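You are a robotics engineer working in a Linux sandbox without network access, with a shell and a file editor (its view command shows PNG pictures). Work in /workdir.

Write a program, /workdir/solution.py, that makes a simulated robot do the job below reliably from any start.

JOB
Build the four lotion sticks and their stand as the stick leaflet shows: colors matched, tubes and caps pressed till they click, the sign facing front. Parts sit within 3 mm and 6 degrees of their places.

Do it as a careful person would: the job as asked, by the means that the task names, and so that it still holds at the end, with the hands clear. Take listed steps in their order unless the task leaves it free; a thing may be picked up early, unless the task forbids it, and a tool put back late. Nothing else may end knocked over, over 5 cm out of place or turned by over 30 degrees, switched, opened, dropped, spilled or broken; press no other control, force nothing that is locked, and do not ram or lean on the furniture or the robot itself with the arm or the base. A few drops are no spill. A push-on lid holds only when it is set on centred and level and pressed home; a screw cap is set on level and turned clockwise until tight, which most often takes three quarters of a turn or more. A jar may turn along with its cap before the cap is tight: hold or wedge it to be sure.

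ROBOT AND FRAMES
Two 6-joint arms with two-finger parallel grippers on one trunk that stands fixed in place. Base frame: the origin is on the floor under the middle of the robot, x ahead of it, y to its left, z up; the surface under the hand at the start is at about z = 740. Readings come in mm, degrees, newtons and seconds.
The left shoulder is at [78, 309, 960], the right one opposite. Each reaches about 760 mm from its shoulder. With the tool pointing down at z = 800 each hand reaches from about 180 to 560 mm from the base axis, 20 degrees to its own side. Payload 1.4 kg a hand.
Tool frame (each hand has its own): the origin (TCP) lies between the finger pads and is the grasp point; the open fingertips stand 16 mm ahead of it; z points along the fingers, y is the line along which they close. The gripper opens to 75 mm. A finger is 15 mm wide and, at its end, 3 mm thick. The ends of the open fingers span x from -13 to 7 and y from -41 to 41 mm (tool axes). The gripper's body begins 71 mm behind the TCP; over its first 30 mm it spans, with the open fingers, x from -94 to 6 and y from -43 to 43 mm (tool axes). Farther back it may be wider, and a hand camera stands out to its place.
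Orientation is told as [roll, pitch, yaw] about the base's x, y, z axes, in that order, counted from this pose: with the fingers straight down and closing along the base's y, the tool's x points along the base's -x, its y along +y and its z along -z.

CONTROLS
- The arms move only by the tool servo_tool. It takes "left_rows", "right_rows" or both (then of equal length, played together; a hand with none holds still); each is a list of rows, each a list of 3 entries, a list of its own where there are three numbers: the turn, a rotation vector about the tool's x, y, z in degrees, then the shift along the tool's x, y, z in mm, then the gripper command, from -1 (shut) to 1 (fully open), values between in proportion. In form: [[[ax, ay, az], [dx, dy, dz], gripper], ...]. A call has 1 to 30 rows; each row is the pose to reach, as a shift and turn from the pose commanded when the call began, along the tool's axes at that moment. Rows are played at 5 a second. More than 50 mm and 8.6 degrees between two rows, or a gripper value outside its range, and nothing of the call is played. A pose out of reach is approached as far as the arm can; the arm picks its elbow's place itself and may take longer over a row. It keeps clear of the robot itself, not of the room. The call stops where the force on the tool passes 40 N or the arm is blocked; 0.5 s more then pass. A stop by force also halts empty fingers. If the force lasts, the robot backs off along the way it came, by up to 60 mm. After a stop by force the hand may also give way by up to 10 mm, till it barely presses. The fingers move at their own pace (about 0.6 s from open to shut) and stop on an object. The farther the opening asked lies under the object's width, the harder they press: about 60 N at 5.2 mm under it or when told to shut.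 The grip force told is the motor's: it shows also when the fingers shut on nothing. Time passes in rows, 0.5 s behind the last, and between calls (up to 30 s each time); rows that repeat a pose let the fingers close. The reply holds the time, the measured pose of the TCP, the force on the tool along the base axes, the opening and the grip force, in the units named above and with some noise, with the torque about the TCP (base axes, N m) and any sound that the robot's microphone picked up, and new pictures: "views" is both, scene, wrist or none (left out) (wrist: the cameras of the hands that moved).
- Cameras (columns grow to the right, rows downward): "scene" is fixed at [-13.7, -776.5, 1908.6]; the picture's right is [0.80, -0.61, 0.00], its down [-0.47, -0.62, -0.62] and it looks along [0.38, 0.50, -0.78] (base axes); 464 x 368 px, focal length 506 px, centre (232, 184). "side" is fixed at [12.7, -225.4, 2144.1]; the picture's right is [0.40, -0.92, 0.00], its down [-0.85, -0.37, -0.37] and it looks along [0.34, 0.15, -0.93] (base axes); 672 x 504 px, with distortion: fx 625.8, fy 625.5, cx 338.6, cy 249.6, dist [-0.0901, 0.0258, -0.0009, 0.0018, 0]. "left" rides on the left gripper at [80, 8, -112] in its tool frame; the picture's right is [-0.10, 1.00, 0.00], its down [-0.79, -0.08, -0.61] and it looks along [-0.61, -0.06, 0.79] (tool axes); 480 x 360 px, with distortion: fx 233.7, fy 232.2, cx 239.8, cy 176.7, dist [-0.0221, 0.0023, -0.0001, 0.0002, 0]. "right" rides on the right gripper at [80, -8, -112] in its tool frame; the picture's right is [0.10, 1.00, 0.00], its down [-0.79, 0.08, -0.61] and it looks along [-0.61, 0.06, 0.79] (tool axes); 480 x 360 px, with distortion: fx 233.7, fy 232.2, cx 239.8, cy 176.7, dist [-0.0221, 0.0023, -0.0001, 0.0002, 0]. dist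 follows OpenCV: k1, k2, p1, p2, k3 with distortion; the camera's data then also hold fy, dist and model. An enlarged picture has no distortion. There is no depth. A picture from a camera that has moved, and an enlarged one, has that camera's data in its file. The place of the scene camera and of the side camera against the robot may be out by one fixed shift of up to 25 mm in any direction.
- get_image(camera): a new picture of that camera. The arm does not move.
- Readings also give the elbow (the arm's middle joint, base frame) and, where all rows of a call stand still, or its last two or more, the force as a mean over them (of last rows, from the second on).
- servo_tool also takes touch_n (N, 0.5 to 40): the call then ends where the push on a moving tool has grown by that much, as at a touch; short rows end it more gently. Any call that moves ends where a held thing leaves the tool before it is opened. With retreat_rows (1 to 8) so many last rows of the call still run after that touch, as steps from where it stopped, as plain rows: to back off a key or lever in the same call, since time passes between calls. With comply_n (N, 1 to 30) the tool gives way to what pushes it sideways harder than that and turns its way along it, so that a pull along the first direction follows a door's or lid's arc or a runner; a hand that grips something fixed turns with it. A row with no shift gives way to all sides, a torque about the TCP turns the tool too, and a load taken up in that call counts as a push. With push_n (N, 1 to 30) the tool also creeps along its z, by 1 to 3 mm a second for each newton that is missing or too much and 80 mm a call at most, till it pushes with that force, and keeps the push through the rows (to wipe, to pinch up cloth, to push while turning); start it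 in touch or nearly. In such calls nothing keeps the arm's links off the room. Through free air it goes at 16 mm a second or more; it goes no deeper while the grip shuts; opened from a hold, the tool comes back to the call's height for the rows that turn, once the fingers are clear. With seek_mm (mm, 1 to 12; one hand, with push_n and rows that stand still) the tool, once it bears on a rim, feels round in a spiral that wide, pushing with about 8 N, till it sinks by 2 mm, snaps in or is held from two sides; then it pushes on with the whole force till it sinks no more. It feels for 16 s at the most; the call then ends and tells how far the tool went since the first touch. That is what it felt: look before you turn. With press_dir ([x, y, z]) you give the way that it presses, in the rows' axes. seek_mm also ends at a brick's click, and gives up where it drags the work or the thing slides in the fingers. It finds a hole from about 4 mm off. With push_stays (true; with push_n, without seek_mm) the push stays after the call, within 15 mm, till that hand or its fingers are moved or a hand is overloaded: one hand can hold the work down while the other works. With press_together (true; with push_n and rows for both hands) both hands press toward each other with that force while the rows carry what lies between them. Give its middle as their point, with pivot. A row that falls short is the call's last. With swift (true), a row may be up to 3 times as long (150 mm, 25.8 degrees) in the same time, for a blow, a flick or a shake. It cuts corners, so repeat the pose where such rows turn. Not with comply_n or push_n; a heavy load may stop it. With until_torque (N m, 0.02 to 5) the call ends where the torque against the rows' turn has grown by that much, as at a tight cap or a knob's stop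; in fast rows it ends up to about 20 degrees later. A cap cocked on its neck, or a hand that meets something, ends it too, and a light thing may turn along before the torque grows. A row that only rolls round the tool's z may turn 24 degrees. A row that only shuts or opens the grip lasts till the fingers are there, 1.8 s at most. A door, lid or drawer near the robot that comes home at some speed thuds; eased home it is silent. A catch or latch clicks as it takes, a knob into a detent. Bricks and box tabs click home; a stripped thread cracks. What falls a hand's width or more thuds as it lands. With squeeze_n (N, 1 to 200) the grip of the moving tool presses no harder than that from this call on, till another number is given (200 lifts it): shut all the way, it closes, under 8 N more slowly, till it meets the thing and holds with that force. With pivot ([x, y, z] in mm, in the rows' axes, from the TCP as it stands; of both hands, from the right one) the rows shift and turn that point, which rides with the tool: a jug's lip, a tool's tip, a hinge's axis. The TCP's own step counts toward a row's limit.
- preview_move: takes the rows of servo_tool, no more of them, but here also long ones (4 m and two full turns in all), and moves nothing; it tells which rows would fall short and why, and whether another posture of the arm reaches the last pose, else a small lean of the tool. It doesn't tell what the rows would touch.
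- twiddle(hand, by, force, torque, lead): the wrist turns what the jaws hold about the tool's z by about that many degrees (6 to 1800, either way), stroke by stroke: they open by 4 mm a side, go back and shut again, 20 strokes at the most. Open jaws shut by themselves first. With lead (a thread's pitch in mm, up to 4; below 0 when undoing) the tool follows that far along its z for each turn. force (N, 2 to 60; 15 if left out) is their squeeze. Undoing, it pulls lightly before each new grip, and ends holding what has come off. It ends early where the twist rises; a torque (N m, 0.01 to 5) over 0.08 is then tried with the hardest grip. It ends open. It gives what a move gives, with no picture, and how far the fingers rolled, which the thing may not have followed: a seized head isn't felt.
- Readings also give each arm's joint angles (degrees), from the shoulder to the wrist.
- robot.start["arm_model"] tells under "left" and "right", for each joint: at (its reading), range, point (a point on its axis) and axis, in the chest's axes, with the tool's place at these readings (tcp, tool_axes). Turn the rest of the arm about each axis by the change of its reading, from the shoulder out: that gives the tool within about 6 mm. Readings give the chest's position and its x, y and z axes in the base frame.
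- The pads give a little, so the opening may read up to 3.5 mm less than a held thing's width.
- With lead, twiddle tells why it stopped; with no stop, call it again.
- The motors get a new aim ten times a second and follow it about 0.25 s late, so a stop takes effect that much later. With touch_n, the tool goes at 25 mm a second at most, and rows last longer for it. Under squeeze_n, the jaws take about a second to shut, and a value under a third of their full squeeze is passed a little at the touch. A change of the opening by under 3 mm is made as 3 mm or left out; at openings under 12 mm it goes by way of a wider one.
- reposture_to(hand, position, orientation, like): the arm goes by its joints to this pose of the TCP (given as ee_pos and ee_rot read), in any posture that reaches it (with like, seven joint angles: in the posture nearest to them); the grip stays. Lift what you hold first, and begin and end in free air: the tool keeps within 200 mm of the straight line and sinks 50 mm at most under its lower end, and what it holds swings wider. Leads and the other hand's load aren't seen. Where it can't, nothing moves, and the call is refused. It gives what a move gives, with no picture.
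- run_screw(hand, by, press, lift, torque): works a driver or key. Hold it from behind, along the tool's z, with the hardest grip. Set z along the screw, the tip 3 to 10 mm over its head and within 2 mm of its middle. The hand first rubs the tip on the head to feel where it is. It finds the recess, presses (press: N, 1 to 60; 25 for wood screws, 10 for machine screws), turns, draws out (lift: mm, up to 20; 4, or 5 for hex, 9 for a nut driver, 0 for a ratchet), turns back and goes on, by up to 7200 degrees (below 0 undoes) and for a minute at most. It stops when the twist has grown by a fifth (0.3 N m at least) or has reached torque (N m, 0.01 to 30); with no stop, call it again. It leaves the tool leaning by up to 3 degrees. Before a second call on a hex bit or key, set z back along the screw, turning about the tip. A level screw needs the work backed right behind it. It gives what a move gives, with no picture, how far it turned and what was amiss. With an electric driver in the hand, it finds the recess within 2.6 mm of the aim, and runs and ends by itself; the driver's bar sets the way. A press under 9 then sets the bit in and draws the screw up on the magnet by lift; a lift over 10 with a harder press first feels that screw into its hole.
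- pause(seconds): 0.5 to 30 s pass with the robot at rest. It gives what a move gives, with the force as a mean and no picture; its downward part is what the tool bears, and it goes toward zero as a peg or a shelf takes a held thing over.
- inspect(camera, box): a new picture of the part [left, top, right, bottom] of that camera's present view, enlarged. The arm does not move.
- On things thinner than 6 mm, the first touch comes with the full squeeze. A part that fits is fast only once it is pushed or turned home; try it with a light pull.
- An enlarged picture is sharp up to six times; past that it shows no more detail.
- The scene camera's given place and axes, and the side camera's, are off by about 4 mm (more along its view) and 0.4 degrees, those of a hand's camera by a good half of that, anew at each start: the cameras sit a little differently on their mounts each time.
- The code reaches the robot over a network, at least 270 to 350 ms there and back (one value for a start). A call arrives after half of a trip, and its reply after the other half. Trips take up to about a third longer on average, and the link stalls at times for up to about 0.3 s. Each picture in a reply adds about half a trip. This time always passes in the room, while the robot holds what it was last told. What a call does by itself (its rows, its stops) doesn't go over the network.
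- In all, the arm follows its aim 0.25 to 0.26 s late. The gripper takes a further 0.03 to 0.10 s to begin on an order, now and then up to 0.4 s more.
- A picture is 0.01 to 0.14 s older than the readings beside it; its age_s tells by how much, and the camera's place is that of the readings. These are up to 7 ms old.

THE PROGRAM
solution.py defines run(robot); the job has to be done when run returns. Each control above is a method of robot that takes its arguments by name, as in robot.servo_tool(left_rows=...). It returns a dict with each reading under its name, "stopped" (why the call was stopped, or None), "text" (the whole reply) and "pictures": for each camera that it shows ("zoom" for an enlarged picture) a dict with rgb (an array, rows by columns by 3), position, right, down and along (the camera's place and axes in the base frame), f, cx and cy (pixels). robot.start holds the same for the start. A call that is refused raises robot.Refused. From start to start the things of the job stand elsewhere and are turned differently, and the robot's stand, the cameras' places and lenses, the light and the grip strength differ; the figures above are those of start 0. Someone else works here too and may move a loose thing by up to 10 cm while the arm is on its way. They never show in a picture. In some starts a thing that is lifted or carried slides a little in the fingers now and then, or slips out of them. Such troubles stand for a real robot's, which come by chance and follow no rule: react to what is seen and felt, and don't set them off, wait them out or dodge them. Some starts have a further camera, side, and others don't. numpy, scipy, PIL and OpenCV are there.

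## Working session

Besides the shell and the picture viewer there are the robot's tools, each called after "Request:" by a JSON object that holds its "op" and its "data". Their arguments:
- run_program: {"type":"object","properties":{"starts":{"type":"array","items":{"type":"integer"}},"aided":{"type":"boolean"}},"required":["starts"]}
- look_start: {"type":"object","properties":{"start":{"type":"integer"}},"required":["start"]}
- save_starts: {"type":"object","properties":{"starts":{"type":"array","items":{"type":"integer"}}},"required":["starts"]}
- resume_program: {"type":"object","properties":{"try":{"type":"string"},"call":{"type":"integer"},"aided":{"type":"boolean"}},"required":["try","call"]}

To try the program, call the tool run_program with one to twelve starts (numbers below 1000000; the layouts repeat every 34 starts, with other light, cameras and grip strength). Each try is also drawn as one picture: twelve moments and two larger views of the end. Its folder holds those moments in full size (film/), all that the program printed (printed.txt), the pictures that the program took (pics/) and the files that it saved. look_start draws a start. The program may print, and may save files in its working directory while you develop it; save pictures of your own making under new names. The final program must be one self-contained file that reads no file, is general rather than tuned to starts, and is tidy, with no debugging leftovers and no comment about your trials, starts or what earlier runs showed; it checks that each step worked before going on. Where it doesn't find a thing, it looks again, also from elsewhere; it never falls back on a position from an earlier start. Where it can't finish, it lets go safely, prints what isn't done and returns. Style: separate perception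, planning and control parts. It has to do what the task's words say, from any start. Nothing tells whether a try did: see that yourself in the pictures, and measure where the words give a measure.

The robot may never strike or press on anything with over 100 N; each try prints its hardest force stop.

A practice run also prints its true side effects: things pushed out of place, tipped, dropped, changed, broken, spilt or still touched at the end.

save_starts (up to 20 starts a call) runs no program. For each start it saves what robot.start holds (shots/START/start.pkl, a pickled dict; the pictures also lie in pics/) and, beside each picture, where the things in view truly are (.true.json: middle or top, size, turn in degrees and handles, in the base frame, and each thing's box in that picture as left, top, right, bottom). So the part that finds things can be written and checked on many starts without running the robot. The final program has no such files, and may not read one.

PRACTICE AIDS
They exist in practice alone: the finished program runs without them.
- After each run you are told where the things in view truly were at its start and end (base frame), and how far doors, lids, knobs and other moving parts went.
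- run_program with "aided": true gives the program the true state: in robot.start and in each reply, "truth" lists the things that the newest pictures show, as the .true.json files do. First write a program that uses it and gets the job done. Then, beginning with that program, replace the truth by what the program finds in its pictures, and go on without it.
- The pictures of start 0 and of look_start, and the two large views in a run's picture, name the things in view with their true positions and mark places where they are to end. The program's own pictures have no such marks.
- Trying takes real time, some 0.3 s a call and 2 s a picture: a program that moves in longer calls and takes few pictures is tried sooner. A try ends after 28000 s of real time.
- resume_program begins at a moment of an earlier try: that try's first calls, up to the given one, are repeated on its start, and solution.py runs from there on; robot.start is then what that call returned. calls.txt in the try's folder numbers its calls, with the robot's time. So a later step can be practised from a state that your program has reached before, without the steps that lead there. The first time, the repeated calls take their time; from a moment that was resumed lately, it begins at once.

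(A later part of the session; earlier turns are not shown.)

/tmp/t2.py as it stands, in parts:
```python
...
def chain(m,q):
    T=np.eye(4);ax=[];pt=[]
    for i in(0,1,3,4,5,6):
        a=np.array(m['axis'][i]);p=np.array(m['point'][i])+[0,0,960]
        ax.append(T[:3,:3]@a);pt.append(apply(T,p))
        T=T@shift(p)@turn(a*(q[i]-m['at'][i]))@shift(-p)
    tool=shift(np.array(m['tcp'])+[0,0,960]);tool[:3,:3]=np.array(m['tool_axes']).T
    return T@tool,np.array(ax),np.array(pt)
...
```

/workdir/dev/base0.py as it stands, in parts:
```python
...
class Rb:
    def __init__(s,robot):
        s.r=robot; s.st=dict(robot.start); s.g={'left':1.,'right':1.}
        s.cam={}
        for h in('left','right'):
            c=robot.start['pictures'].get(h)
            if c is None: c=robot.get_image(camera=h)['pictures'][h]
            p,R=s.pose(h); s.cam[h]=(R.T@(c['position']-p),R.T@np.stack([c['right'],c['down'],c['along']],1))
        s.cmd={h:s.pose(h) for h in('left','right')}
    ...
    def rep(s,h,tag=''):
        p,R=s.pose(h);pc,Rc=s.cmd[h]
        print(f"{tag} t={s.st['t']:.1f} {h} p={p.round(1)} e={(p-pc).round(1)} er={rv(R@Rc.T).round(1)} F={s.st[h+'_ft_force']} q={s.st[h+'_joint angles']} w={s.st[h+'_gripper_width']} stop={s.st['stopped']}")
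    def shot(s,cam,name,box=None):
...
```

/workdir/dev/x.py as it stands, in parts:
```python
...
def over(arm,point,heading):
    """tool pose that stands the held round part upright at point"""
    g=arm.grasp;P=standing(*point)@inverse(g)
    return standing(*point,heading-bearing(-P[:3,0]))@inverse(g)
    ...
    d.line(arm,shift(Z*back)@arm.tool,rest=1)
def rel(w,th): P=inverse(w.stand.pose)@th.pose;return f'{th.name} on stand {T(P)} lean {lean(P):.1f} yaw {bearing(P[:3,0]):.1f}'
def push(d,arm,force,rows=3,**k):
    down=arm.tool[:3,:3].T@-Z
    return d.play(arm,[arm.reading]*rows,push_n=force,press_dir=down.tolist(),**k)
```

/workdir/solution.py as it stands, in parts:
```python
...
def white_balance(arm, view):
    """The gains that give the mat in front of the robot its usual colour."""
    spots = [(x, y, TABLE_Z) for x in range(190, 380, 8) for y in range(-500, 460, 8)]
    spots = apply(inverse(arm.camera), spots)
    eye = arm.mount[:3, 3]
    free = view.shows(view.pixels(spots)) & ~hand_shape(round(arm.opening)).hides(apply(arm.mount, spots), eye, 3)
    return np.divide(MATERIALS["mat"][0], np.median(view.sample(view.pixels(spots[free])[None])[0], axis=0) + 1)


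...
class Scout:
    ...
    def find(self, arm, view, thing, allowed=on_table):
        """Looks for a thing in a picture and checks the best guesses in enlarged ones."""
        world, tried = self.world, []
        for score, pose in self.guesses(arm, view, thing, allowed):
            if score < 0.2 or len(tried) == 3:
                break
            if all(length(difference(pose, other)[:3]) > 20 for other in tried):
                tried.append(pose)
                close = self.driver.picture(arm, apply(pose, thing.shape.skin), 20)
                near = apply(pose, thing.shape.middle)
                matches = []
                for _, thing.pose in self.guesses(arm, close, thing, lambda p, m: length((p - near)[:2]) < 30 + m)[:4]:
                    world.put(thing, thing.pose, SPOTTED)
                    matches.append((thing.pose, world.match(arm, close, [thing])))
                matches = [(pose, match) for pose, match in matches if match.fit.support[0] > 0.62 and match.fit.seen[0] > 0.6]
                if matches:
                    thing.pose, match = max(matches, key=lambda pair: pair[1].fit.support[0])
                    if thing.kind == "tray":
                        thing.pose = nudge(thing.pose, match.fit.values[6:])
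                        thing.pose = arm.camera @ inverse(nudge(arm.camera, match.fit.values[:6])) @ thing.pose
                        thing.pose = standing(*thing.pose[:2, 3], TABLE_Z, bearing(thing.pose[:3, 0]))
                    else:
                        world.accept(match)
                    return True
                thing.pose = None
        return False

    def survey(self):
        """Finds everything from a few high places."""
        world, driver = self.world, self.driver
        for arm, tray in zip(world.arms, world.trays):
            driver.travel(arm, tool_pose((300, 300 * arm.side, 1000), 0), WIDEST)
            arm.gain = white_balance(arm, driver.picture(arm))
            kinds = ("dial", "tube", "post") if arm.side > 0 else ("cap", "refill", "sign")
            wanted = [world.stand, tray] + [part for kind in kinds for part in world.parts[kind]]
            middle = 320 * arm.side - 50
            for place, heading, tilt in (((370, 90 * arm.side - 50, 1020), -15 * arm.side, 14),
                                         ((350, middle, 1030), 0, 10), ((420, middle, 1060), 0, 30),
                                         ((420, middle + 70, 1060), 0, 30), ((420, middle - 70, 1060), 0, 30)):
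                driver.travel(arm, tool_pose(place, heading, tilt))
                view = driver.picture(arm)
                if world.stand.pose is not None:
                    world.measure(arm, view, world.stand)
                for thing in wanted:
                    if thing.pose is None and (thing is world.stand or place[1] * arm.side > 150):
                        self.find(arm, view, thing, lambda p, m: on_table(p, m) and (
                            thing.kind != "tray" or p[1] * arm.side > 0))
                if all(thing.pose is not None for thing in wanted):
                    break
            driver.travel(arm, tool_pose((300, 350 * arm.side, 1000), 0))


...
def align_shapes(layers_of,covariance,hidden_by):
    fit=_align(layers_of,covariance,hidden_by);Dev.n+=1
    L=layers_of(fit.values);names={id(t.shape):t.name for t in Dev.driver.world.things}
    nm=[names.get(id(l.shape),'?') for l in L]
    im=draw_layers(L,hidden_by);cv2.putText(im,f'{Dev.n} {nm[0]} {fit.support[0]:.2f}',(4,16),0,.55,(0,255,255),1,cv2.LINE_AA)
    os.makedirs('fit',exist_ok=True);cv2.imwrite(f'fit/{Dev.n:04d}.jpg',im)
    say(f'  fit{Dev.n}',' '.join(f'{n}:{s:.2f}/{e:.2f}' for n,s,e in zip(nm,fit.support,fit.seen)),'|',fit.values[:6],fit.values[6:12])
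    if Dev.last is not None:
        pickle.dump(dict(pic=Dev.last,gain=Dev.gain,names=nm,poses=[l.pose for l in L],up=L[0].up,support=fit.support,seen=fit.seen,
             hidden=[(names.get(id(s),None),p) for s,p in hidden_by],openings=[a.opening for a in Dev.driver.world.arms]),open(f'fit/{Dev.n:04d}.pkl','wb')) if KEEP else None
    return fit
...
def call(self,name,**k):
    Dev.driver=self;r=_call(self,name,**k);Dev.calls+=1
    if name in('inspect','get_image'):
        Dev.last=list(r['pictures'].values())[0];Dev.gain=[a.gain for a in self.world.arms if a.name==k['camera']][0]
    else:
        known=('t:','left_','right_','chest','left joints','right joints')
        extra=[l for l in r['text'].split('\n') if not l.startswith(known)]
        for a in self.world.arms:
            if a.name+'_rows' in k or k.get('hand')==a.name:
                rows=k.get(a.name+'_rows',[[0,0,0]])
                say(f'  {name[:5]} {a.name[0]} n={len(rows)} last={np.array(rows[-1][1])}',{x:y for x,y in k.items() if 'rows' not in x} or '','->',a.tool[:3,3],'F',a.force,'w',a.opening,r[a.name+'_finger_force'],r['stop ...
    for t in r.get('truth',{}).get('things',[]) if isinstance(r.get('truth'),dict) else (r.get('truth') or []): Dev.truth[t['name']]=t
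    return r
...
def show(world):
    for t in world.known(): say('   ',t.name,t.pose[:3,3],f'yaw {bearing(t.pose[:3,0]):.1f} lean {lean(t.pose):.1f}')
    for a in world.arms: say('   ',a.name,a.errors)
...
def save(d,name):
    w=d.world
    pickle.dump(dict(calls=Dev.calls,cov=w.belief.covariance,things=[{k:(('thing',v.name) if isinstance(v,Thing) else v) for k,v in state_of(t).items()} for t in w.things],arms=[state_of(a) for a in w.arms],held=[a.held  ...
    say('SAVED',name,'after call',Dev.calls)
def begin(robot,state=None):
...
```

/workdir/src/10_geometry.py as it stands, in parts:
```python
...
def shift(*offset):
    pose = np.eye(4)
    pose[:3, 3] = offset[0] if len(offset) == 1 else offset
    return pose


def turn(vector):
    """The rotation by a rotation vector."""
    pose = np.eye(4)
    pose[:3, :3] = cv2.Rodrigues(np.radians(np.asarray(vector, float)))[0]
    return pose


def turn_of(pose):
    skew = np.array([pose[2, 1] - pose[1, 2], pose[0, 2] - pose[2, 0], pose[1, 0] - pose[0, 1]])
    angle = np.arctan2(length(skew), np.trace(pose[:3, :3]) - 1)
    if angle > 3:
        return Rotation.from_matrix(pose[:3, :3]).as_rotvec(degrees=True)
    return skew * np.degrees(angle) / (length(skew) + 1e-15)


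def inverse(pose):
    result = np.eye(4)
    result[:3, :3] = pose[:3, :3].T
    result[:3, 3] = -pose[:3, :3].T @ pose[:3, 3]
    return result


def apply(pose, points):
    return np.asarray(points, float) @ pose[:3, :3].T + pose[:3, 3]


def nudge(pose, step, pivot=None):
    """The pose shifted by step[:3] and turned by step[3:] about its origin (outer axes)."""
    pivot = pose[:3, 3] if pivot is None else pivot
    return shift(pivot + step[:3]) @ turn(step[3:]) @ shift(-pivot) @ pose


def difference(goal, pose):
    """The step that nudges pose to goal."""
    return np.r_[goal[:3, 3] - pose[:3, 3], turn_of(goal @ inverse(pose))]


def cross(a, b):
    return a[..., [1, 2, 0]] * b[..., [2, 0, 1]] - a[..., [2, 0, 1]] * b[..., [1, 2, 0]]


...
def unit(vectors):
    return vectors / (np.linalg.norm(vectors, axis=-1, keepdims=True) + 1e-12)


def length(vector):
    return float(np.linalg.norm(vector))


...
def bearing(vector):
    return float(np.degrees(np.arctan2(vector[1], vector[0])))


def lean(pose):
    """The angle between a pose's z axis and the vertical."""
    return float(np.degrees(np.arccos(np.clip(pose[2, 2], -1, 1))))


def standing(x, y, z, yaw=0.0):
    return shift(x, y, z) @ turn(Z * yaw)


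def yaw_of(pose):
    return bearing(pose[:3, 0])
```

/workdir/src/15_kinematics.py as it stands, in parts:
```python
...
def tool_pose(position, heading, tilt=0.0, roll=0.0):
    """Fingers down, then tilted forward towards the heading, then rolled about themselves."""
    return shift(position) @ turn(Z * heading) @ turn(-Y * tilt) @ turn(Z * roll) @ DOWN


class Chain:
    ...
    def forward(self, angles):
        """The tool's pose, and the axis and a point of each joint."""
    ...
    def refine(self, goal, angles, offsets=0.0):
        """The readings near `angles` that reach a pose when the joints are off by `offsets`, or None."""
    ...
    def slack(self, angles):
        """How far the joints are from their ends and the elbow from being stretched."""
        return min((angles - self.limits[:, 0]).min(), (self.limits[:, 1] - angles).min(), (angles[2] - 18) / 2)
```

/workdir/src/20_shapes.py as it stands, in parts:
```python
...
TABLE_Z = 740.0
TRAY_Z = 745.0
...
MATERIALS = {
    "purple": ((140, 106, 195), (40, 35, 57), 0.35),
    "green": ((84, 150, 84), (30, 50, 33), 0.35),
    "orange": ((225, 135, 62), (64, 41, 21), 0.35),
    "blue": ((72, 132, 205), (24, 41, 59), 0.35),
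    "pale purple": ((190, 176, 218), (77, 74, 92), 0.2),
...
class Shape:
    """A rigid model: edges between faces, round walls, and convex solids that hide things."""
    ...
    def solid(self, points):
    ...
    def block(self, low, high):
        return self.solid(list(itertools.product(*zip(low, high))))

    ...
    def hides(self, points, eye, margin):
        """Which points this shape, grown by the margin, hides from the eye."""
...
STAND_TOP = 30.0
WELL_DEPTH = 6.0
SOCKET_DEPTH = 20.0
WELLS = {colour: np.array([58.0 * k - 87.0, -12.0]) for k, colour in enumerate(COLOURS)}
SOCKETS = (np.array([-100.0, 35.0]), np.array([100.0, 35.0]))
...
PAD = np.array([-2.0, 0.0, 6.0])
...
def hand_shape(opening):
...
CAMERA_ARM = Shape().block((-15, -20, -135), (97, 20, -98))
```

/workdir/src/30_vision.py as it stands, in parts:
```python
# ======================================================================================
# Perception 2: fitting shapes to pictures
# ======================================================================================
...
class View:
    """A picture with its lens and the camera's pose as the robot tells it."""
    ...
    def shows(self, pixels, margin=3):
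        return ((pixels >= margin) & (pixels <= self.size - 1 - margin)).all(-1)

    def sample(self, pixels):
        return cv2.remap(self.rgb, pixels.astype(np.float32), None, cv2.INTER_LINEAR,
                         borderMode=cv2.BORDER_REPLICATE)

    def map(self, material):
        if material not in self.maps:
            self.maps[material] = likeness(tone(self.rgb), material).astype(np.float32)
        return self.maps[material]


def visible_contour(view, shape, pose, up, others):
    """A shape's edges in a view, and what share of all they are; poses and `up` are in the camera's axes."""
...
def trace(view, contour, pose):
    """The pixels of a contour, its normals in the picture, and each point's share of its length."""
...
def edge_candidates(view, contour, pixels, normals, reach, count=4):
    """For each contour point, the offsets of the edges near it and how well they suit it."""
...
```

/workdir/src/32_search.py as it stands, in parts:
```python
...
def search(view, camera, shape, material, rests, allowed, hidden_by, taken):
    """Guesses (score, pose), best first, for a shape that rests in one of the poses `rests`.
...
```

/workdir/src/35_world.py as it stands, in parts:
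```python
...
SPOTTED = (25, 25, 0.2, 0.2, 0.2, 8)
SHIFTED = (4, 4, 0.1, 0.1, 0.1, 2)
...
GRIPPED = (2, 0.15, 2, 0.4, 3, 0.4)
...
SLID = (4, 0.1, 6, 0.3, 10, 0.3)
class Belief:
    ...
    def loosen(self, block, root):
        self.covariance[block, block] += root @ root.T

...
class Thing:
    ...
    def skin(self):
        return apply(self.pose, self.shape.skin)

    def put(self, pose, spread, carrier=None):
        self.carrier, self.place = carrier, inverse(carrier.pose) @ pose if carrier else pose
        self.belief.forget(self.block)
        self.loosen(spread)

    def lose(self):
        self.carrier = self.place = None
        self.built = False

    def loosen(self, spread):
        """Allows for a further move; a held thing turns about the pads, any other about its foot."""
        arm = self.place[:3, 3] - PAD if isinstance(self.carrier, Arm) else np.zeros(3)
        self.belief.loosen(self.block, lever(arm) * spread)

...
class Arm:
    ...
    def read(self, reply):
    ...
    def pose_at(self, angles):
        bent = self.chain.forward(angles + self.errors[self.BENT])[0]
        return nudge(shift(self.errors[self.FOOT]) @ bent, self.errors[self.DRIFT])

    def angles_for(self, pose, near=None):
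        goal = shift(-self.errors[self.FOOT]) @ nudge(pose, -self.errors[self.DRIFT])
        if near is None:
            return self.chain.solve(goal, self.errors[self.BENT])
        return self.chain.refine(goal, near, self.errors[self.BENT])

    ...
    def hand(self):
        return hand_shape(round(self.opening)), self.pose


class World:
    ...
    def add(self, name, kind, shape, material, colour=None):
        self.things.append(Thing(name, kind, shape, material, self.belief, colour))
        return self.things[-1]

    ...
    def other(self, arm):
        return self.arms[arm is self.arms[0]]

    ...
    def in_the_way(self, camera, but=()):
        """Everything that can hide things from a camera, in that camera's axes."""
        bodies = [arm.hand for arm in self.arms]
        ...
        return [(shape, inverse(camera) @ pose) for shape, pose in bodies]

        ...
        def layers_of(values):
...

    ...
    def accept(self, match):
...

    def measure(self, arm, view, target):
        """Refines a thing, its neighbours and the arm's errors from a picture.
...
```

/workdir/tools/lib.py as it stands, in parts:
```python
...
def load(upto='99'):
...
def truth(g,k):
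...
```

```bash
cd /workdir && cat > src/40_planning.py <<'E'


# ======================================================================================
# Planning 1: ways through free air
# ======================================================================================


class Failed(Exception):
    """A step didn't work."""


def gap_between(first, second):
    """About the distance between two bodies, each a (shape, pose)."""
    relative = inverse(first[1]) @ second[1]
    apart = length(apply(relative, second[0].middle) - first[0].middle) - first[0].radius - second[0].radius
    if apart > 30:
        return apart
    gaps = [30.0]
    for shape, points in ((first[0], apply(relative, second[0].skin)),
                          (second[0], apply(inverse(relative), first[0].skin))):
        near = points[np.linalg.norm(points - shape.middle, axis=1) < shape.radius + 30]
        gaps += [shape.gap(near).min()] if len(near) else []
    return min(gaps)


# The table, the robot's base, and the leaflets at the back.
ROOM = (Shape().block((-200, -900, 0), (900, 900, TABLE_Z)),
        Shape().block((-200, -460, 700), (130, 460, 830)),
        Shape().solid([(x, y, z) for x, z in ((700, TABLE_Z), (790, 1100), (900, TABLE_Z)) for y in (-900, 900)]))


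def clearance(world, arm, tool, opening, ignore=(), loaded=False):
    """The least gap that a hand, if `loaded` with what it holds, would leave to anything."""
    own = [(hand_shape(round(opening)), tool), (CAMERA_ARM, tool)]
    points = apply(tool, np.vstack([shape.skin for shape, _ in own]))
    own += [(arm.held.shape, tool @ arm.held.place)] if loaded and arm.held else []
    others = [(thing.shape, thing.pose) for thing in world.known() if thing not in ignore and thing is not arm.held]
    others += [world.other(arm).hand, (CAMERA_ARM, world.other(arm).pose)]
    return min([gap_between(a, b) for a in own for b in others] + [shape.gap(points).min() for shape in ROOM])


def straight(arm, goal, angles):
    """Joint angles along a straight line of the tool, or None where it leaves the arm's reach."""
    start = arm.pose_at(angles)
    step = difference(goal, start)
    count = int(max(length(step[:3]) / 20, length(step[3:]) / 6)) + 1
    path = []
    for k in range(1, count + 1):
        angles = arm.angles_for(nudge(start, step * k / count), angles)
        if angles is None:
            return None
        path.append(angles)
    return path


def swing(start, end):
    return list(np.linspace(start, end, int(abs(end - start).max() / 4) + 2)[1:])


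def raised(arm, angles, height):
    """Joint angles that lift the tool to a height, drawing it in where the arm can't reach otherwise."""
    tool = arm.pose_at(angles)
    if tool[2, 3] >= height:
        return []
    inward = unit((arm.chain.foot - tool[:3, 3]) * (1, 1, 0))
    for back in (0, 20, 40, 70, 110):
        path = straight(arm, shift(Z * (height - tool[2, 3]) + back * inward) @ tool, angles)
        if path and arm.chain.slack(path[-1]) > 1:
            return path
    return None


def route(world, arm, goal, opening):
    """Joint angles that take the hand to a pose through free air."""
    end = arm.angles_for(goal)
    if end is None:
        raise Failed(f"the {arm.name} hand can't reach {np.round(goal[:3, 3])}")
    ends = [(tool[:3, 3], clearance(world, arm, tool, opening, loaded=True)) for tool in (arm.pose, goal)]

    def free(angles):
        tool = arm.pose_at(angles)
        wanted = min([18] + [gap - 2 + 0.15 * length((tool[:3, 3] - place)[:2]) for place, gap in ends])
        return clearance(world, arm, tool, opening, loaded=True) > wanted

    for height in (0, 850, 880, 920, 960, 1000, 1040, 1080):
        up, down = raised(arm, arm.angles, height), raised(arm, end, height)
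        if up is not None and down is not None and (up or down or not height):
            down = down[::-1] + [end]
            path = up + swing(([arm.angles] + up)[-1], down[0]) + down[1:]
            if all(map(free, path)):
                return path
    raise Failed(f"no free way for the {arm.name} hand to {np.round(goal[:3, 3])}")


def reaches(arm, *poses, slack=4.0):
    angles = None
    for pose in poses:
        angles = arm.angles_for(pose, angles)
        if angles is None or arm.chain.slack(angles) < slack:
            return False
    return True


def awkwardness(arm, tools):
    """How far tool poses are from the one that presses best: tilted 15 degrees away from the arm's foot."""
    outward = unit((tools[..., :3, 3] - arm.chain.foot) * (1, 1, 0))
    easy = outward * np.sin(np.radians(15)) - Z * np.cos(np.radians(15))
    tilt = np.arccos(np.clip((tools[..., :3, 2] * easy).sum(-1), -1, 1))
    roll = np.arccos(np.clip((tools[..., :3, 1] * cross(Z, outward)).sum(-1), -1, 1))
    return np.degrees(tilt + 0.15 * roll) + 0.05 * np.linalg.norm(tools[..., :3, 3] - arm.chain.foot, axis=-1)


def vantages(world, arm, point, distance):
    """Poses, easiest first, from which a hand's camera sees a point past its own fingers."""
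    sight = unit(np.array([-0.3, 0.0, 1.0]))
    heading = bearing(point - arm.chain.foot)
    tools = np.array([tool_pose(point, heading + by, tilt) @ shift(-sight * distance - arm.mount[:3, 3])
                      for by in range(-75, 76, 15) for tilt in (0, 10, 20, 30, 40)])
    return (tool for tool in tools[np.argsort(awkwardness(arm, tools))]
            if reaches(arm, tool) and clearance(world, arm, tool, WIDEST) > 25)
E
cat > src/42_handling.py <<'E'


# ======================================================================================
# Planning 2: how to take a part, and where it goes
# ======================================================================================

WIDEST = 75.0
BACK_OFF = 45.0

# Where the pads take a part, how wide it is there and how hard they squeeze; how far above its seat
# it must come in, where it meets the seat's mouth, and the push that sets it home.
Handling = namedtuple("Handling", "height width squeeze clear mouth push snaps")
HANDLING = {
    "dial": Handling(37, 5.4, 20, 6, 6, 4, False),
    "tube": Handling(30, 30.4, 40, 39, 7, 28, True),
    "refill": Handling(55, 23.2, 6, 45, 45, 3, False),
    "cap": Handling(20, 32, 40, 23, 10, 28, True),
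    "post": Handling(122, 16, 40, SOCKET_DEPTH, SOCKET_DEPTH, 5, False),
    "sign": Handling(50, 4, 40, 55, 55, 4, False),
}
SEAT_HEIGHTS = {"dial": 0.0, "tube": 16.0, "refill": 23.0, "cap": 58.0}
SLOT_FLOOR = 95.0

Transfer = namedtuple("Transfer", "arm pick hold seat")


def stick_seat(part):
    """Where a part of a stick belongs, in the stand's axes."""
    return shift(*WELLS[part.colour], STAND_TOP - WELL_DEPTH + SEAT_HEIGHTS[part.kind])


def post_seat(socket):
    """The post's slot faces the other socket."""
    return standing(*socket, STAND_TOP - SOCKET_DEPTH, 0 if socket[0] < 0 else 180)


SIGN_SEAT = shift(0, SOCKETS[0][1], STAND_TOP - SOCKET_DEPTH + SLOT_FLOOR)


def turned(seat, step, cost=0.0):
    """A seat in all its turns about the vertical as (cost, pose); `cost` is per degree."""
    return [(cost * abs(yaw), seat @ turn(Z * yaw)) for yaw in range(step - 180, 181, step)]


def holds(part):
    """The ways to hold a part, as poses of the tool in its axes."""
    step = {"post": 90, "sign": 180}.get(part.kind, 15)
    tilts = (-10, 0, 10, 20) if part.kind == "sign" else (8, 15, 22, 30, 38, 45)
    return np.array([tool_pose(Z * HANDLING[part.kind].height, heading, tilt) @ shift(-PAD)
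                     for heading in range(0, 360, step) for tilt in tilts])


def picks(part):
    """(cost, pose) of a part as the closing fingers may take it: the thin sign can be leant over."""
    if part.kind != "sign":
        return [(0, np.eye(4))]
    height = Z * HANDLING["sign"].height
    return [(1.5 * abs(by), shift(height) @ turn(X * by) @ shift(-height)) for by in range(-25, 26, 5)]


def can_take(world, arm, part, tool):
    return (reaches(arm, tool, tool @ shift(0, 0, -BACK_OFF), shift(Z * 25) @ tool)
            and all(clearance(world, arm, tool @ shift(0, 0, -back), HANDLING[part.kind].width + 22, [part]) > 2
                    for back in (0, 20)))


def can_set(world, arm, part, tool):
    return (reaches(arm, tool, tool @ shift(0, 0, -BACK_OFF), shift(Z * (HANDLING[part.kind].clear + 18)) @ tool)
            and clearance(world, arm, tool, HANDLING[part.kind].width + 10, [part]) > 0)


def plan_transfer(world, part, seats):
    """The easiest way to bring a part to one of the seats, given as (cost, pose in the stand's axes)."""
    options, ends = [], np.array([world.stand.pose @ seat for _, seat in seats])
    for arm in world.arms:
        if arm.held is part:
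            starts = [(0, None, inverse(part.place))]
        elif part.carrier in world.arms:
            continue
        else:
            starts = [(cost + awkwardness(arm, part.pose @ pick @ hold), pick, hold)
                      for cost, pick in picks(part) for hold in holds(part)]
        for first, pick, hold in starts:
            options += [(first + cost + last, Transfer(arm, pick, hold, seat))
                        for (cost, seat), last in zip(seats, awkwardness(arm, ends @ hold))]
    verdicts = {}

    def passes(test, arm, tool):
        key = (test, arm, tuple(np.round(tool, 2).ravel()))
        if key not in verdicts:
            verdicts[key] = test(world, arm, part, tool)
        return verdicts[key]

    for _, plan in sorted(options, key=lambda option: option[0]):
        if ((plan.pick is None or passes(can_take, plan.arm, part.pose @ plan.pick @ plan.hold))
                and passes(can_set, plan.arm, world.stand.pose @ plan.seat @ plan.hold)):
            return plan
    raise Failed(f"no hand can bring the {part.name} to its place")


# ======================================================================================
# Planning 3: sliding the stand to where both hands reach it
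# ======================================================================================

WORK_PLACE = standing(295, -15, TABLE_Z, -90)
PINCH_OPENING = 52.0


def at_work_place(stand):
    miss = difference(WORK_PLACE, stand.pose)
    return length(miss[:2]) < 18 and abs(miss[5]) < 6


def stand_path(world):
    """Poses along which the stand slides to the work place, as far from other things as it can."""
    stand, step = world.stand, np.array([15.0, 15.0, 10.0])
    corner = np.array([*WORK_PLACE[:2, 3], yaw_of(WORK_PLACE)]) - step * (5, 20, 0)
    size = np.array([32, 38, 36])
    cells = np.indices(size).reshape(3, -1).T
    others = [thing.skin[:, :2] for thing in world.known() if stand not in (thing, thing.carrier)]
    others = cKDTree(np.vstack(others + [[(x, y) for x in (140, 710) for y in range(-600, 600, 5)]]))
    rim = np.unique(stand.shape.skin[:, :2].round(-1), axis=0)
    plane = np.stack(np.meshgrid(np.arange(0, 900, 4), np.arange(-600, 500, 4), indexing="ij"), -1)
    room = others.query(plane)[0]
    gaps = np.zeros(size)
    for k in range(size[2]):
        points = (corner + step * cells[k::size[2]])[:, None, :2] + rim @ turn(Z * (corner[2] + k * step[2]))[:2, :2].T
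        index = np.round((points - plane[0, 0]) / 4).astype(int)
        gaps[:, :, k] = room[index[..., 0], index[..., 1]].min(1).reshape(size[:2])
    price = 1 + (25 / (gaps.ravel() + 2)) ** 4
    links = []
    for move in itertools.product((-1, 0, 1), repeat=3):
        to = cells + move
        inside = np.flatnonzero(((to >= 0) & (to < size))[:, :2].all(1))
        to = np.ravel_multi_index(to[inside].T, size, mode="wrap")
        links.append((length(move) * (price[inside] + price[to]), inside, to))
    weights, rows, columns = map(np.concatenate, zip(*links))

    def cell(pose):
        index = np.round((np.array([*pose[:2, 3], yaw_of(pose)]) - corner) / step).astype(int)
        return np.ravel_multi_index(index, size, mode=("clip", "clip", "wrap"))

    onward = dijkstra(coo_matrix((weights, (rows, columns))), indices=cell(WORK_PLACE), return_predecessors=True)[1]
    nodes = [cell(stand.pose)]
    while onward[nodes[-1]] >= 0:
        nodes.append(onward[nodes[-1]])
    path = np.vstack([[*stand.pose[:2, 3], yaw_of(stand.pose)], corner + step * cells[nodes[1:] or nodes]])
    path[:, 2] = np.unwrap(path[:, 2], period=360)
    path[1:-1] = (path[:-2] + path[1:-1] + path[2:]) / 3
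    return [standing(x, y, stand.pose[2, 3], yaw) for x, y, yaw in path]


def stand_pinches():
    """Poses of the tool, in the stand's axes, that pinch the wood beside the wells with the fingertips."""
    wells = np.array(list(WELLS.values()))
    sites = [(spot, (90, -90)) for spot in (wells[1:] + wells[:-1]) / 2]
    sites += [((x, -41.4), (0, 180)) for x, _ in wells]
    return [tool_pose((*spot, STAND_TOP - WELL_DEPTH + 1.5 + 0.07 * tilt), heading, tilt) @ shift(0, 0, -16)
            for spot, headings in sites for heading in headings for tilt in (0, 12, 24)]


def plan_drag(world):
    """The hand and pinch that take the stand farthest on its way, and the stand's poses that far."""
    stand, path, options = world.stand, stand_path(world), []
    for arm, pinch in itertools.product(world.arms, stand_pinches()):
        if reaches(arm, path[0] @ pinch, path[0] @ pinch @ shift(0, 0, -BACK_OFF)):
            angles, count = None, 0
            for pose in path:
                angles = arm.angles_for(pose @ pinch, angles)
                if angles is None or arm.chain.slack(angles) < 4:
                    break
                count += 1
            strain = awkwardness(arm, np.array(path[:count]) @ pinch).mean() + 0.1 * length(pinch[:2, 3])
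            options.append((strain / 10 - count - 5 * (count == len(path)), count, arm, pinch))
    riders = [thing for thing in world.known() if stand in (thing, thing.carrier)]
    for _, count, arm, pinch in sorted(options, key=lambda option: option[0]):
        if (count > 1 and clearance(world, arm, path[0] @ pinch, PINCH_OPENING, [stand]) > 3
                and all(clearance(world, arm, pose @ pinch, PINCH_OPENING, riders) > 8 for pose in path[:count:2])):
            return arm, pinch, path[1:count]
    raise Failed("no hand can move the stand")
E
cat > src/50_control.py <<'E'


# ======================================================================================
# Control 1: moving the arms
# ======================================================================================

ROW_MM, ROW_DEGREES = 42.0, 7.5


class Driver:
    """Moves the arms and takes pictures."""

    def __init__(self, robot):
        self.robot = robot
        pictures = {name: robot.get_image(camera=name)["pictures"][name] for name in ("left", "right")}
        self.world = World(robot.start, pictures)
        self.asked = {arm.name: WIDEST for arm in self.world.arms}
        self.sounds = []

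    def call(self, name, **arguments):
        reply = getattr(self.robot, name)(**arguments)
        for arm in self.world.arms:
            if f"{arm.name}_ee_pos" in reply:
                arm.read(reply)
        self.sounds += [line for line in reply["text"].splitlines() if line.startswith("heard")]
        return reply

    def play(self, arm, readings, **options):
        """Sends poses, as the arm would read them, as rows."""
        back, grip = inverse(arm.reading), 2 * self.asked[arm.name] / WIDEST - 1
        rows = [[turn_of(back @ pose).tolist(), (back @ pose)[:3, 3].tolist(), grip] for pose in readings]
        return self.call("servo_tool", **{f"{arm.name}_rows": rows}, **options)

    def follow(self, arm, path, pace=ROW_MM, rest=0, **options):
        """Moves through joint angles at `pace` mm a row; False if the move was stopped."""
        knots = np.array([arm.angles] + list(path))
        poses = [arm.chain.forward(angles)[0] for angles in knots]
        steps = [difference(b, a) for a, b in zip(poses, poses[1:])]
        cost = np.cumsum([0] + [max(length(s[:3]) / pace, length(s[3:]) / ROW_DEGREES, 1e-6) for s in steps])
        marks = np.linspace(0, cost[-1], int(cost[-1]) + 2)[1:]
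        rows = [arm.chain.forward(angles)[0] for angles in np.transpose([np.interp(marks, cost, k) for k in knots.T])]
        rows += rows[-1:] * rest
        while rows:
            first, rows = rows[:29], rows[29:]
            if self.play(arm, first, **options)["stopped"]:
                return False
        return True

    def travel(self, arm, goal, opening=None):
        """Goes to a pose through free air."""
        if opening is not None:
            self.asked[arm.name] = opening
        path = route(self.world, arm, goal, max(arm.opening, self.asked[arm.name]))
        if not self.follow(arm, path, 32 if arm.held else ROW_MM, rest=1):
            raise Failed(f"the {arm.name} hand was stopped on its way")

    def park(self, arm):
        goal = tool_pose((290, 350 * arm.side, 1000), 0, 5)
        if length(difference(goal, arm.pose)) > 40:
            self.travel(arm, goal)

    def line(self, arm, *goals, pace=15.0, **options):
        """Goes straight through poses; False if the move was stopped."""
        path = [arm.angles]
        for goal in goals:
            leg = straight(arm, goal, path[-1])
            if leg is None:
                raise Failed(f"the {arm.name} hand can't reach {np.round(goal[:3, 3])}")
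            path += leg
        return self.follow(arm, path[1:], pace, **options)

    def settle(self, arm, goal, within, at=PAD):
        """Corrects what friction and sag have left of the way to a pose, as it shows at a point of the tool."""
        for _ in range(4):
            miss = apply(goal, at) - apply(arm.pose, at)
            if length(miss[:2]) < within and abs(miss[2]) < 1.2 and length(difference(goal, arm.pose)[3:]) < 1.0:
                break
            self.line(arm, goal)

    def grip(self, arm, opening, **options):
        self.asked[arm.name] = opening
        self.play(arm, [arm.reading] * 2, **options)

    def push(self, arm, force, rows, **options):
        """Creeps straight down till the tool pushes with a force."""
        return self.play(arm, [arm.reading] * rows, push_n=force, press_dir=(-arm.pose[2, :3]).tolist(), **options)

    def relax(self, arm):
        """Takes the strain out of the soft arm, so that it won't spring when it lets go."""
        self.play(arm, [arm.reading] * 4, comply_n=1)

    def picture(self, arm, points=None, margin=8.0):
        """A picture of a hand's camera, enlarged so that it just holds the points."""
        if points is None:
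            return View(self.call("get_image", camera=arm.name)["pictures"][arm.name], arm.gain)
        seen = apply(inverse(arm.camera), points)
        pixels, size = arm.lens.pixels(seen), arm.lens.size
        extra = margin * arm.lens.focal[0] / max(seen[:, 2].min(), 50)
        low, high = np.clip(pixels.min(0) - extra, 0, size), np.clip(pixels.max(0) + extra, 0, size)
        half = size / 2 * np.clip(((high - low) / size).max(), 1 / 6, 1)
        middle = np.clip((low + high) / 2, half, size - half)
        box = [int(round(value)) for value in (*(middle - half), *(middle + half))]
        return View(self.call("inspect", camera=arm.name, box=box)["pictures"]["zoom"], arm.gain)
E
cat > src/55_looking.py <<'E'


# ======================================================================================
# Control 2: looking for things
# ======================================================================================


def on_table(point, margin):
    return 150 - margin < point[0] < 700 + margin and -680 - margin < point[1] < 560 + margin


def white_balance(arm, view):
    """The gains that give the mat in front of the robot its usual colour."""
    spots = [(x, y, TABLE_Z) for x in range(190, 380, 8) for y in range(-500, 460, 8)]
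    spots = apply(inverse(arm.camera), spots)
    eye = arm.mount[:3, 3]
    free = view.shows(view.pixels(spots)) & ~arm.hand[0].hides(apply(arm.mount, spots), eye, 3)
    return np.divide(MATERIALS["mat"][0], np.median(view.sample(view.pixels(spots[free])[None])[0], axis=0) + 1)


def upright_rests(thing):
    yaws = {"stand": range(0, 360, 6), "tray": range(-120, -59, 4), "sign": range(0, 360, 6), "post": range(0, 90, 15)}
    return [standing(0, 0, TABLE_Z if thing.kind in ("stand", "tray") else TRAY_Z, yaw)
            for yaw in yaws.get(thing.kind, [0])]


class Scout:
    """Finds and measures things with the hands' cameras."""

    def __init__(self, driver):
        self.driver, self.world = driver, driver.world

    def look(self, arm, things, points=None, margin=10.0):
        """Measures things anew in one enlarged picture of them, or of the points; False if one isn't there."""
        view = self.driver.picture(arm, np.vstack([t.skin for t in things]) if points is None else points, margin)
        seen = []
        for thing in things:
            if thing not in seen:
                seen += self.world.measure(arm, view, thing)
            if thing not in seen and (thing.carrier in self.world.arms or not thing.carrier):
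                thing.loosen(SLID if thing.carrier else SHIFTED)
                seen += self.world.measure(arm, view, thing)
        return all(thing in seen for thing in things)

    def guesses(self, arm, view, thing, allowed=on_table):
        others = [other for other in self.world.known() if other is not thing and other.kind != "tray"]
        found = search(view, arm.camera, thing.shape, thing.material, upright_rests(thing), allowed,
                       self.world.in_the_way(arm.camera, [thing]),
                       [other.skin for other in others if other.material == thing.material])
        return [(score, pose) for score, pose in found if thing.kind == "tray"
                or all(gap_between((thing.shape, pose), (other.shape, other.pose)) > -4 for other in others)]

    def best_match(self, arm, view, thing, poses, spread):
        """Puts a thing at the pose that fits a picture best, and returns that match."""
        matches = []
        for pose in poses:
            thing.put(pose, spread)
            matches.append((pose, self.world.match(arm, view, [thing])))
        thing.place, match = max(matches, key=lambda pair: pair[1].fit.support[0] * min(pair[1].fit.seen[0], 0.6))
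        return match

    def find(self, arm, view, thing, allowed=on_table):
        """Looks for a thing in a picture and checks the best guesses in enlarged ones."""
        world, tried = self.world, []
        for score, pose in self.guesses(arm, view, thing, allowed):
            near = apply(pose, thing.shape.middle)
            if score < 0.2 or len(tried) == 3:
                break
            if any(length(near - other) < 20 for other in tried):
                continue
            tried.append(near)
            close = self.driver.picture(arm, apply(pose, thing.shape.skin), 20)
            guesses = self.guesses(arm, close, thing, lambda point, margin: length((point - near)[:2]) < 30 + margin)
            match = self.best_match(arm, close, thing, [pose] + [guess for _, guess in guesses[:4]], SPOTTED)
            if match.fit.support[0] > 0.6 and match.fit.seen[0] > 0.6:
                if thing.kind == "tray":
                    pose = nudge(thing.pose, match.fit.values[6:])
                    pose = arm.camera @ inverse(nudge(arm.camera, match.fit.values[:6])) @ pose
                    thing.place = standing(*pose[:2, 3], TABLE_Z, yaw_of(pose))
                else:
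                    world.accept(match)
                if thing.kind == "post":
                    self.find_slot(arm, thing)
                return True
            thing.lose()
        return False

    def find_slot(self, arm, post):
        """Turns a post's model so that its slot is where a picture of its top shows it."""
        top = post.skin[post.shape.skin[:, 2] > 120]
        view = self.driver.picture(arm, top, 4)
        self.world.accept(self.best_match(arm, view, post, [pose for _, pose in turned(post.pose, 90)], SHIFTED))

    def survey(self):
        """Finds everything from a few high places."""
        world, driver = self.world, self.driver
        for arm, tray in zip(world.arms, world.trays):
            driver.travel(arm, tool_pose((300, 300 * arm.side, 1000), 0), WIDEST)
            arm.gain = white_balance(arm, driver.picture(arm))
            kinds = ("dial", "tube", "post") if arm.side > 0 else ("cap", "refill", "sign")
            wanted = [world.stand, tray] + [part for kind in kinds for part in world.parts[kind]]
            middle = 320 * arm.side - 50
            for place, heading, tilt in (((370, 90 * arm.side - 50, 1020), -15 * arm.side, 14),
                                         ((350, middle, 1030), 0, 10), ((420, middle, 1060), 0, 30),
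                                         ((420, middle + 70, 1060), 0, 30), ((420, middle - 70, 1060), 0, 30)):
                driver.travel(arm, tool_pose(place, heading, tilt))
                view = driver.picture(arm)
                if world.stand.place is not None:
                    world.measure(arm, view, world.stand)
                for thing in wanted:
                    if thing.place is None and (thing is world.stand or place[1] * arm.side > 150):
                        self.find(arm, view, thing, lambda p, m: on_table(p, m) and (
                            thing.kind != "tray" or p[1] * arm.side > 0))
                if all(thing.place is not None for thing in wanted):
                    break
            driver.park(arm)
        for tube in world.parts["tube"]:
            if tube.place is not None and world.trays[0].place is not None:
                tube.place = standing(*tube.place[:3, 3], yaw_of(world.trays[0].pose))
E
cat > src/60_building.py <<'E'


# ======================================================================================
# Control 3: the job
# ======================================================================================


class Builder:
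    def __init__(self, driver):
        self.driver, self.world, self.scout = driver, driver.world, Scout(driver)

    def approach(self, arm, thing, hold, opening):
        """Brings the open fingers to a pose in a thing's axes."""
        driver = self.driver
        driver.park(self.world.other(arm))
        driver.travel(arm, thing.pose @ hold @ shift(0, 0, -BACK_OFF), opening)
        for back in (BACK_OFF, 22):
            if back < BACK_OFF:
                driver.line(arm, thing.pose @ hold @ shift(0, 0, -back), rest=1)
            if not self.scout.look(arm, [thing]):
                raise Failed(f"the {thing.name} isn't where it was")
        driver.line(arm, thing.pose @ hold @ shift(0, 0, -6))
        driver.line(arm, thing.pose @ hold)
        driver.settle(arm, thing.pose @ hold, 0.8)

    def drag_stand(self):
        driver, stand = self.driver, self.world.stand
        arm, pinch, path = plan_drag(self.world)
        self.approach(arm, stand, pinch, PINCH_OPENING)
        driver.grip(arm, 0, squeeze_n=200)
        pinch = inverse(stand.pose) @ arm.pose
        for k in range(0, len(path), 4):
            driver.line(arm, *(shift(Z * 1.0) @ pose @ pinch for pose in path[k:k + 4]), pace=12)
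        driver.settle(arm, shift(Z * 1.0) @ path[-1] @ pinch, 4)
        driver.relax(arm)
        pose = arm.pose @ inverse(pinch)
        stand.put(standing(*pose[:2, 3], path[0][2, 3], yaw_of(pose)), np.add(SHIFTED, (3, 3, 0.5, 0.1, 0.1, 3)))
        driver.grip(arm, PINCH_OPENING - 8)
        driver.line(arm, shift(Z * 60) @ arm.pose, rest=1)
        if not self.scout.look(arm, [stand]):
            raise Failed("the stand isn't where it was slid to")

    def take(self, part, plan):
        driver, arm, handling = self.driver, plan.arm, HANDLING[part.kind]
        self.approach(arm, part, plan.pick @ plan.hold, handling.width + 22)
        grasp = inverse(arm.pose) @ part.pose @ plan.pick
        driver.grip(arm, 0, squeeze_n=handling.squeeze)
        if not -4 < arm.opening - handling.width < 2:
            raise Failed(f"the fingers missed the {part.name}")
        part.put(arm.pose @ between_pads(grasp, plan.hold), GRIPPED, arm)
        arm.held = part
        driver.line(arm, shift(Z * 25) @ arm.pose, pace=10, rest=1)
        if not self.scout.look(arm, [part]):
            raise Failed(f"the {part.name} isn't in the fingers")

    def release(self, arm, spread, carrier=None):
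        driver, part = self.driver, arm.held
        driver.relax(arm)
        part.put(part.pose, spread, carrier)
        arm.held = None
        driver.grip(arm, HANDLING[part.kind].width + 10, squeeze_n=200)
        driver.line(arm, arm.pose @ shift(0, 0, -BACK_OFF), rest=1)


def between_pads(grasp, hold):
    """A part's pose in the tool's axes once the closing pads have centred and squared it."""
    planned = inverse(hold)
    pad = apply(hold, PAD)
    moved = (apply(grasp, pad) - PAD) * (1, 0, 1)
    return shift(moved) @ nudge(planned, np.r_[0, 0, 0, 0, difference(grasp, planned)[4], 0], PAD)
E
cat > dev/hooks.py <<'E'


# ---------------------------------------------------------------- development hooks
import pickle,time,os,sys,traceback
np.set_printoptions(precision=1,suppress=True,linewidth=220)
class Dev:
    n=0;calls=0;log=open('dev.txt','w');t=0;driver=None;last=None;truth={};keep=True;reply=None
def T(x): return x[:3,3]
def say(*a,loud=False):
    line=f'[{Dev.calls} {Dev.t:.0f}s] '+' '.join(str(x) for x in a)
    Dev.log.write(line+'\n');Dev.log.flush()
    if loud: print(line)
def short(n): return ''.join(w[0] for w in n.split()[:-1])+n.split()[-1][:3].title()
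def draw_layers(layers,hidden):
    v=layers[0].view;im=np.ascontiguousarray((255*(np.clip(v.rgb,0,255)/255)**.8).astype(np.uint8)[...,::-1])
    for l in layers:
        c=visible_contour(*l,[(o.shape,o.pose) for o in layers if o is not l]+list(hidden))[0]
        if not len(c.points): continue
        px,n,sh=trace(v,c,l.pose);o,w=edge_candidates(v,c,px,n,2);s=np.minimum(1,(w*np.exp(-.5*o**2)).max(1)/.3)
        for p,k in zip(px,s): cv2.circle(im,tuple((p*16).astype(int)),14,(0,int(255*k),int(255*(1-k))) if k<.99 else (255,255,0),-1,cv2.LINE_AA,4)
    return im
_align=align_shapes
def align_shapes(layers_of,covariance,hidden_by):
    fit=_align(layers_of,covariance,hidden_by);Dev.n+=1
    L=layers_of(fit.values);names={id(t.shape):t.name for t in Dev.driver.world.things}
    nm=[names.get(id(l.shape),'?') for l in L]
    im=draw_layers(L,hidden_by);cv2.putText(im,f'{Dev.n} {nm[0]} {fit.support[0]:.2f}',(4,352),0,.55,(0,255,255),1,cv2.LINE_AA)
    os.makedirs('fit',exist_ok=True);cv2.imwrite(f'fit/{Dev.n:04d}.jpg',im)
    say(f'  fit{Dev.n}',' '.join(f'{short(n)}:{s:.2f}' for n,s in zip(nm[:4],fit.support)),f'({len(nm)}) seen {fit.seen[0]:.2f}',fit.values[:6],fit.values[6:12])
    if Dev.last is not None and Dev.keep:
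        pickle.dump(dict(pic=Dev.last,gain=Dev.gain,names=nm,poses=[l.pose for l in L],up=L[0].up,support=fit.support,seen=fit.seen,
             hidden=[(names.get(id(s),None),p) for s,p in hidden_by],openings=[a.opening for a in Dev.driver.world.arms]),open(f'fit/{Dev.n:04d}.pkl','wb'))
    return fit
_call=Driver.call
def call(self,name,**k):
    Dev.driver=self;q0={a.name:a.angles for a in self.world.arms};r0={a.name:a.reading for a in self.world.arms}
    r=_call(self,name,**k);Dev.calls+=1;Dev.t=r.get('t',Dev.t);Dev.reply=r
    if name in('inspect','get_image'):
        Dev.last=list(r['pictures'].values())[0];Dev.gain=[a.gain for a in self.world.arms if a.name==k['camera']][0]
    else:
        known=('t:','left_','right_','chest','left joints','right joints')
        extra=[l[:150] for l in r['text'].split('\n') if l and not l.startswith(known)]
        for a in self.world.arms:
            if a.name+'_rows' in k or k.get('hand')==a.name:
                rows=k.get(a.name+'_rows',[[[0,0,0],[0,0,0],0]])
                goal=r0[a.name]@shift(rows[-1][1])@turn(rows[-1][0]);q=a.chain.refine(goal,a.angles)
                if q is not None: open('moves.txt','a').write(' '.join([str(Dev.calls),a.name[0],str(len(rows)),str(int(len(k)>1)),str(int(a.held is not None))]+[f'{x:.3f}' for x in (*q0[a.name],*q,*a.angles)])+'\n')
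                say(f'  {a.name[0].upper()} n={len(rows)}',T(goal)-T(r0[a.name]),*[f'{x}={y}' for x,y in k.items() if 'rows' not in x and x!='press_dir'],'err',T(a.reading)-T(goal),'at',T(a.pose),'F',np.array(r[a.name+'_ft_force']),'w',a.opening,r[a.name+'_finger_force'],(r['stopped'] or '')[:90],*extra)
    return r
Driver.call=call
_init=Driver.__init__
def init(self,robot): Dev.driver=None;_init(self,robot);Dev.calls=2;Dev.driver=self
Driver.__init__=init
def show(world):
    for t in world.known(): say('   ',t.name,t.pose[:3,3],f'yaw {bearing(t.pose[:3,0]):.1f} lean {lean(t.pose):.1f}')
    for a in world.arms: say('   ',a.name,a.errors)
def rel(w,th): P=inverse(w.stand.pose)@th.pose;return f'{th.name} on stand {T(P)} lean {lean(P):.1f} yaw {bearing(P[:3,0]):.1f}'
def state_of(o): return {k:(('ref',v.name) if isinstance(v,(Thing,Arm)) else v) for k,v in o.__dict__.items() if k not in('belief','shape','chain','lens')}
def save(d,name):
    w=d.world
    pickle.dump(dict(calls=Dev.calls,cov=w.belief.covariance,things=[state_of(t) for t in w.things+w.arms],asked=d.asked,start=Dev.start,pics=Dev.pics),open(f'{name}.state','wb'))
    say('SAVED',name,'after call',Dev.calls)
def begin(robot,state=None):
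    if state is None:
        Dev.start={k:v for k,v in robot.start.items() if k!='pictures'};Dev.pics={k:robot.start['pictures'][k] for k in('left','right')};return Driver(robot)
    s=pickle.load(open(state,'rb'));Dev.start,Dev.pics=s['start'],s['pics']
    d=Driver.__new__(Driver);d.robot=robot;d.world=w=World(s['start'],s['pics']);d.asked=s['asked'];d.sounds=[]
    by={t.name:t for t in w.things+w.arms};w.belief.covariance=s['cov']
    for t,v in zip(w.things+w.arms,s['things']): t.__dict__.update({k:(by[x[1]] if isinstance(x,tuple) and x and x[0]=='ref' else x) for k,x in v.items()})
    Dev.driver=d;Dev.calls=s['calls'];return d
E
cat > /tmp/a.py <<'E'
import sys;sys.path.insert(0,'tools')
from lib import *
import numpy as np
g=load('42');globals().update(g);np.set_printoptions(precision=0,suppress=True,linewidth=200)
s=pickle.load(open('/workdir/shots/0/start.pkl','rb'))
import lib
def world(k):
    w=World(s,s['pictures']);t=lib.truth(g,k)
    for th in w.things:
        n={'first post':'post 0','second post':'post 1'}.get(th.name,th.name)
        if n in t: th.place=t[n]
    for tray,ks,a in zip(w.trays,(('dial','tube'),('cap','refill')),(-80,-80)):
        c=np.mean([p.place[:3,3] for p in w.parts[ks[0]]],0);y=yaw_of(w.parts[ks[0]][0].place)
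        tray.place=standing(*c[:2],740,y)@shift(0,80,0)
    for a in w.arms:
        a.angles=a.angles_for(tool_pose((290,350*a.side,1000),0,5));a.pose=a.pose_at(a.angles)
    return w
if __name__=='__main__':
  for k in range(20):
    w=world(k);out=[k,w.stand.pose[:2,3],round(yaw_of(w.stand.pose))];t0=time.time()
    try:
      for i in range(5):
        if at_work_place(w.stand): break
        a,p,path=plan_drag(w)
        gap=min(gap_between((w.stand.shape,q),(t.shape,t.pose)) for q in path for t in w.trays)
        out+=['|',a.name[0],p[:2,3],round(180-lean(p)),len(path),'gap',round(gap)];w.stand.place=path[-1]
    except Failed as e: out.append(e)
    print(*out,f'{time.time()-t0:.1f}s')
E
cp /tmp/a.py tools/simworld.py; python3 /tmp/a.py
```

```text
0 [ 567. -139.] -89 | r [ -0. -15.] 12 18 gap 30 0.8s
1 [ 534. -133.] -173 | r [ 32. -41.] 12 23 gap 23 0.7s
2 [544.  -2.] -83 | l [-58. -15.] 12 17 gap 22 0.6s
3 [501. -13.] 17 | r [ -0. -15.] 12 14 gap 30 0.6s
4 [484.  15.] -56 | r [ -0. -15.] 12 13 gap 30 0.7s
5 [555. -50.] -95 | r [ 58. -15.] 12 17 gap 20 0.6s
6 [488. -65.] -85 | r [ -0. -15.] 12 13 gap 30 0.7s
7 [ 460. -145.] -58 | r [ -0. -15.] 12 13 gap 18 0.7s
8 [ 512. -122.] -112 | r [ -0. -15.] 12 16 gap 30 0.6s
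9 [512.  11.] -94 | l [ -0. -15.] 12 14 gap 30 0.7s
10 [478. -74.] -95 | r [ -0. -15.] 12 12 gap 24 0.6s
11 [479. -50.] -89 | r [ -0. -15.] 12 13 gap 28 0.7s
12 [490. -89.] -86 | r [ -0. -15.] 12 13 gap 30 0.5s
13 [586.   1.] -115 | l [ -0. -19.] 24 19 gap 30 0.4s
14 [ 541. -142.] -78 | r [ -0. -15.] 12 16 gap 30 0.6s
15 [476. -33.] -163 | r [-26. -41.] 12 16 gap 14 0.6s
16 [504. -47.] -112 | r [-26. -41.] 12 14 gap 30 0.5s
17 [ 521. -159.] -134 | r [ 32. -41.] 12 25 gap 14 0.6s
18 [513. -13.] 98 | r [-0. -5.] 24 15 gap 30 | r [ 32. -41.] 12 2 gap 30 0.9s
19 [ 558. -135.] -94 | r [ -0. -15.] 12 18 gap 30 0.6s
```

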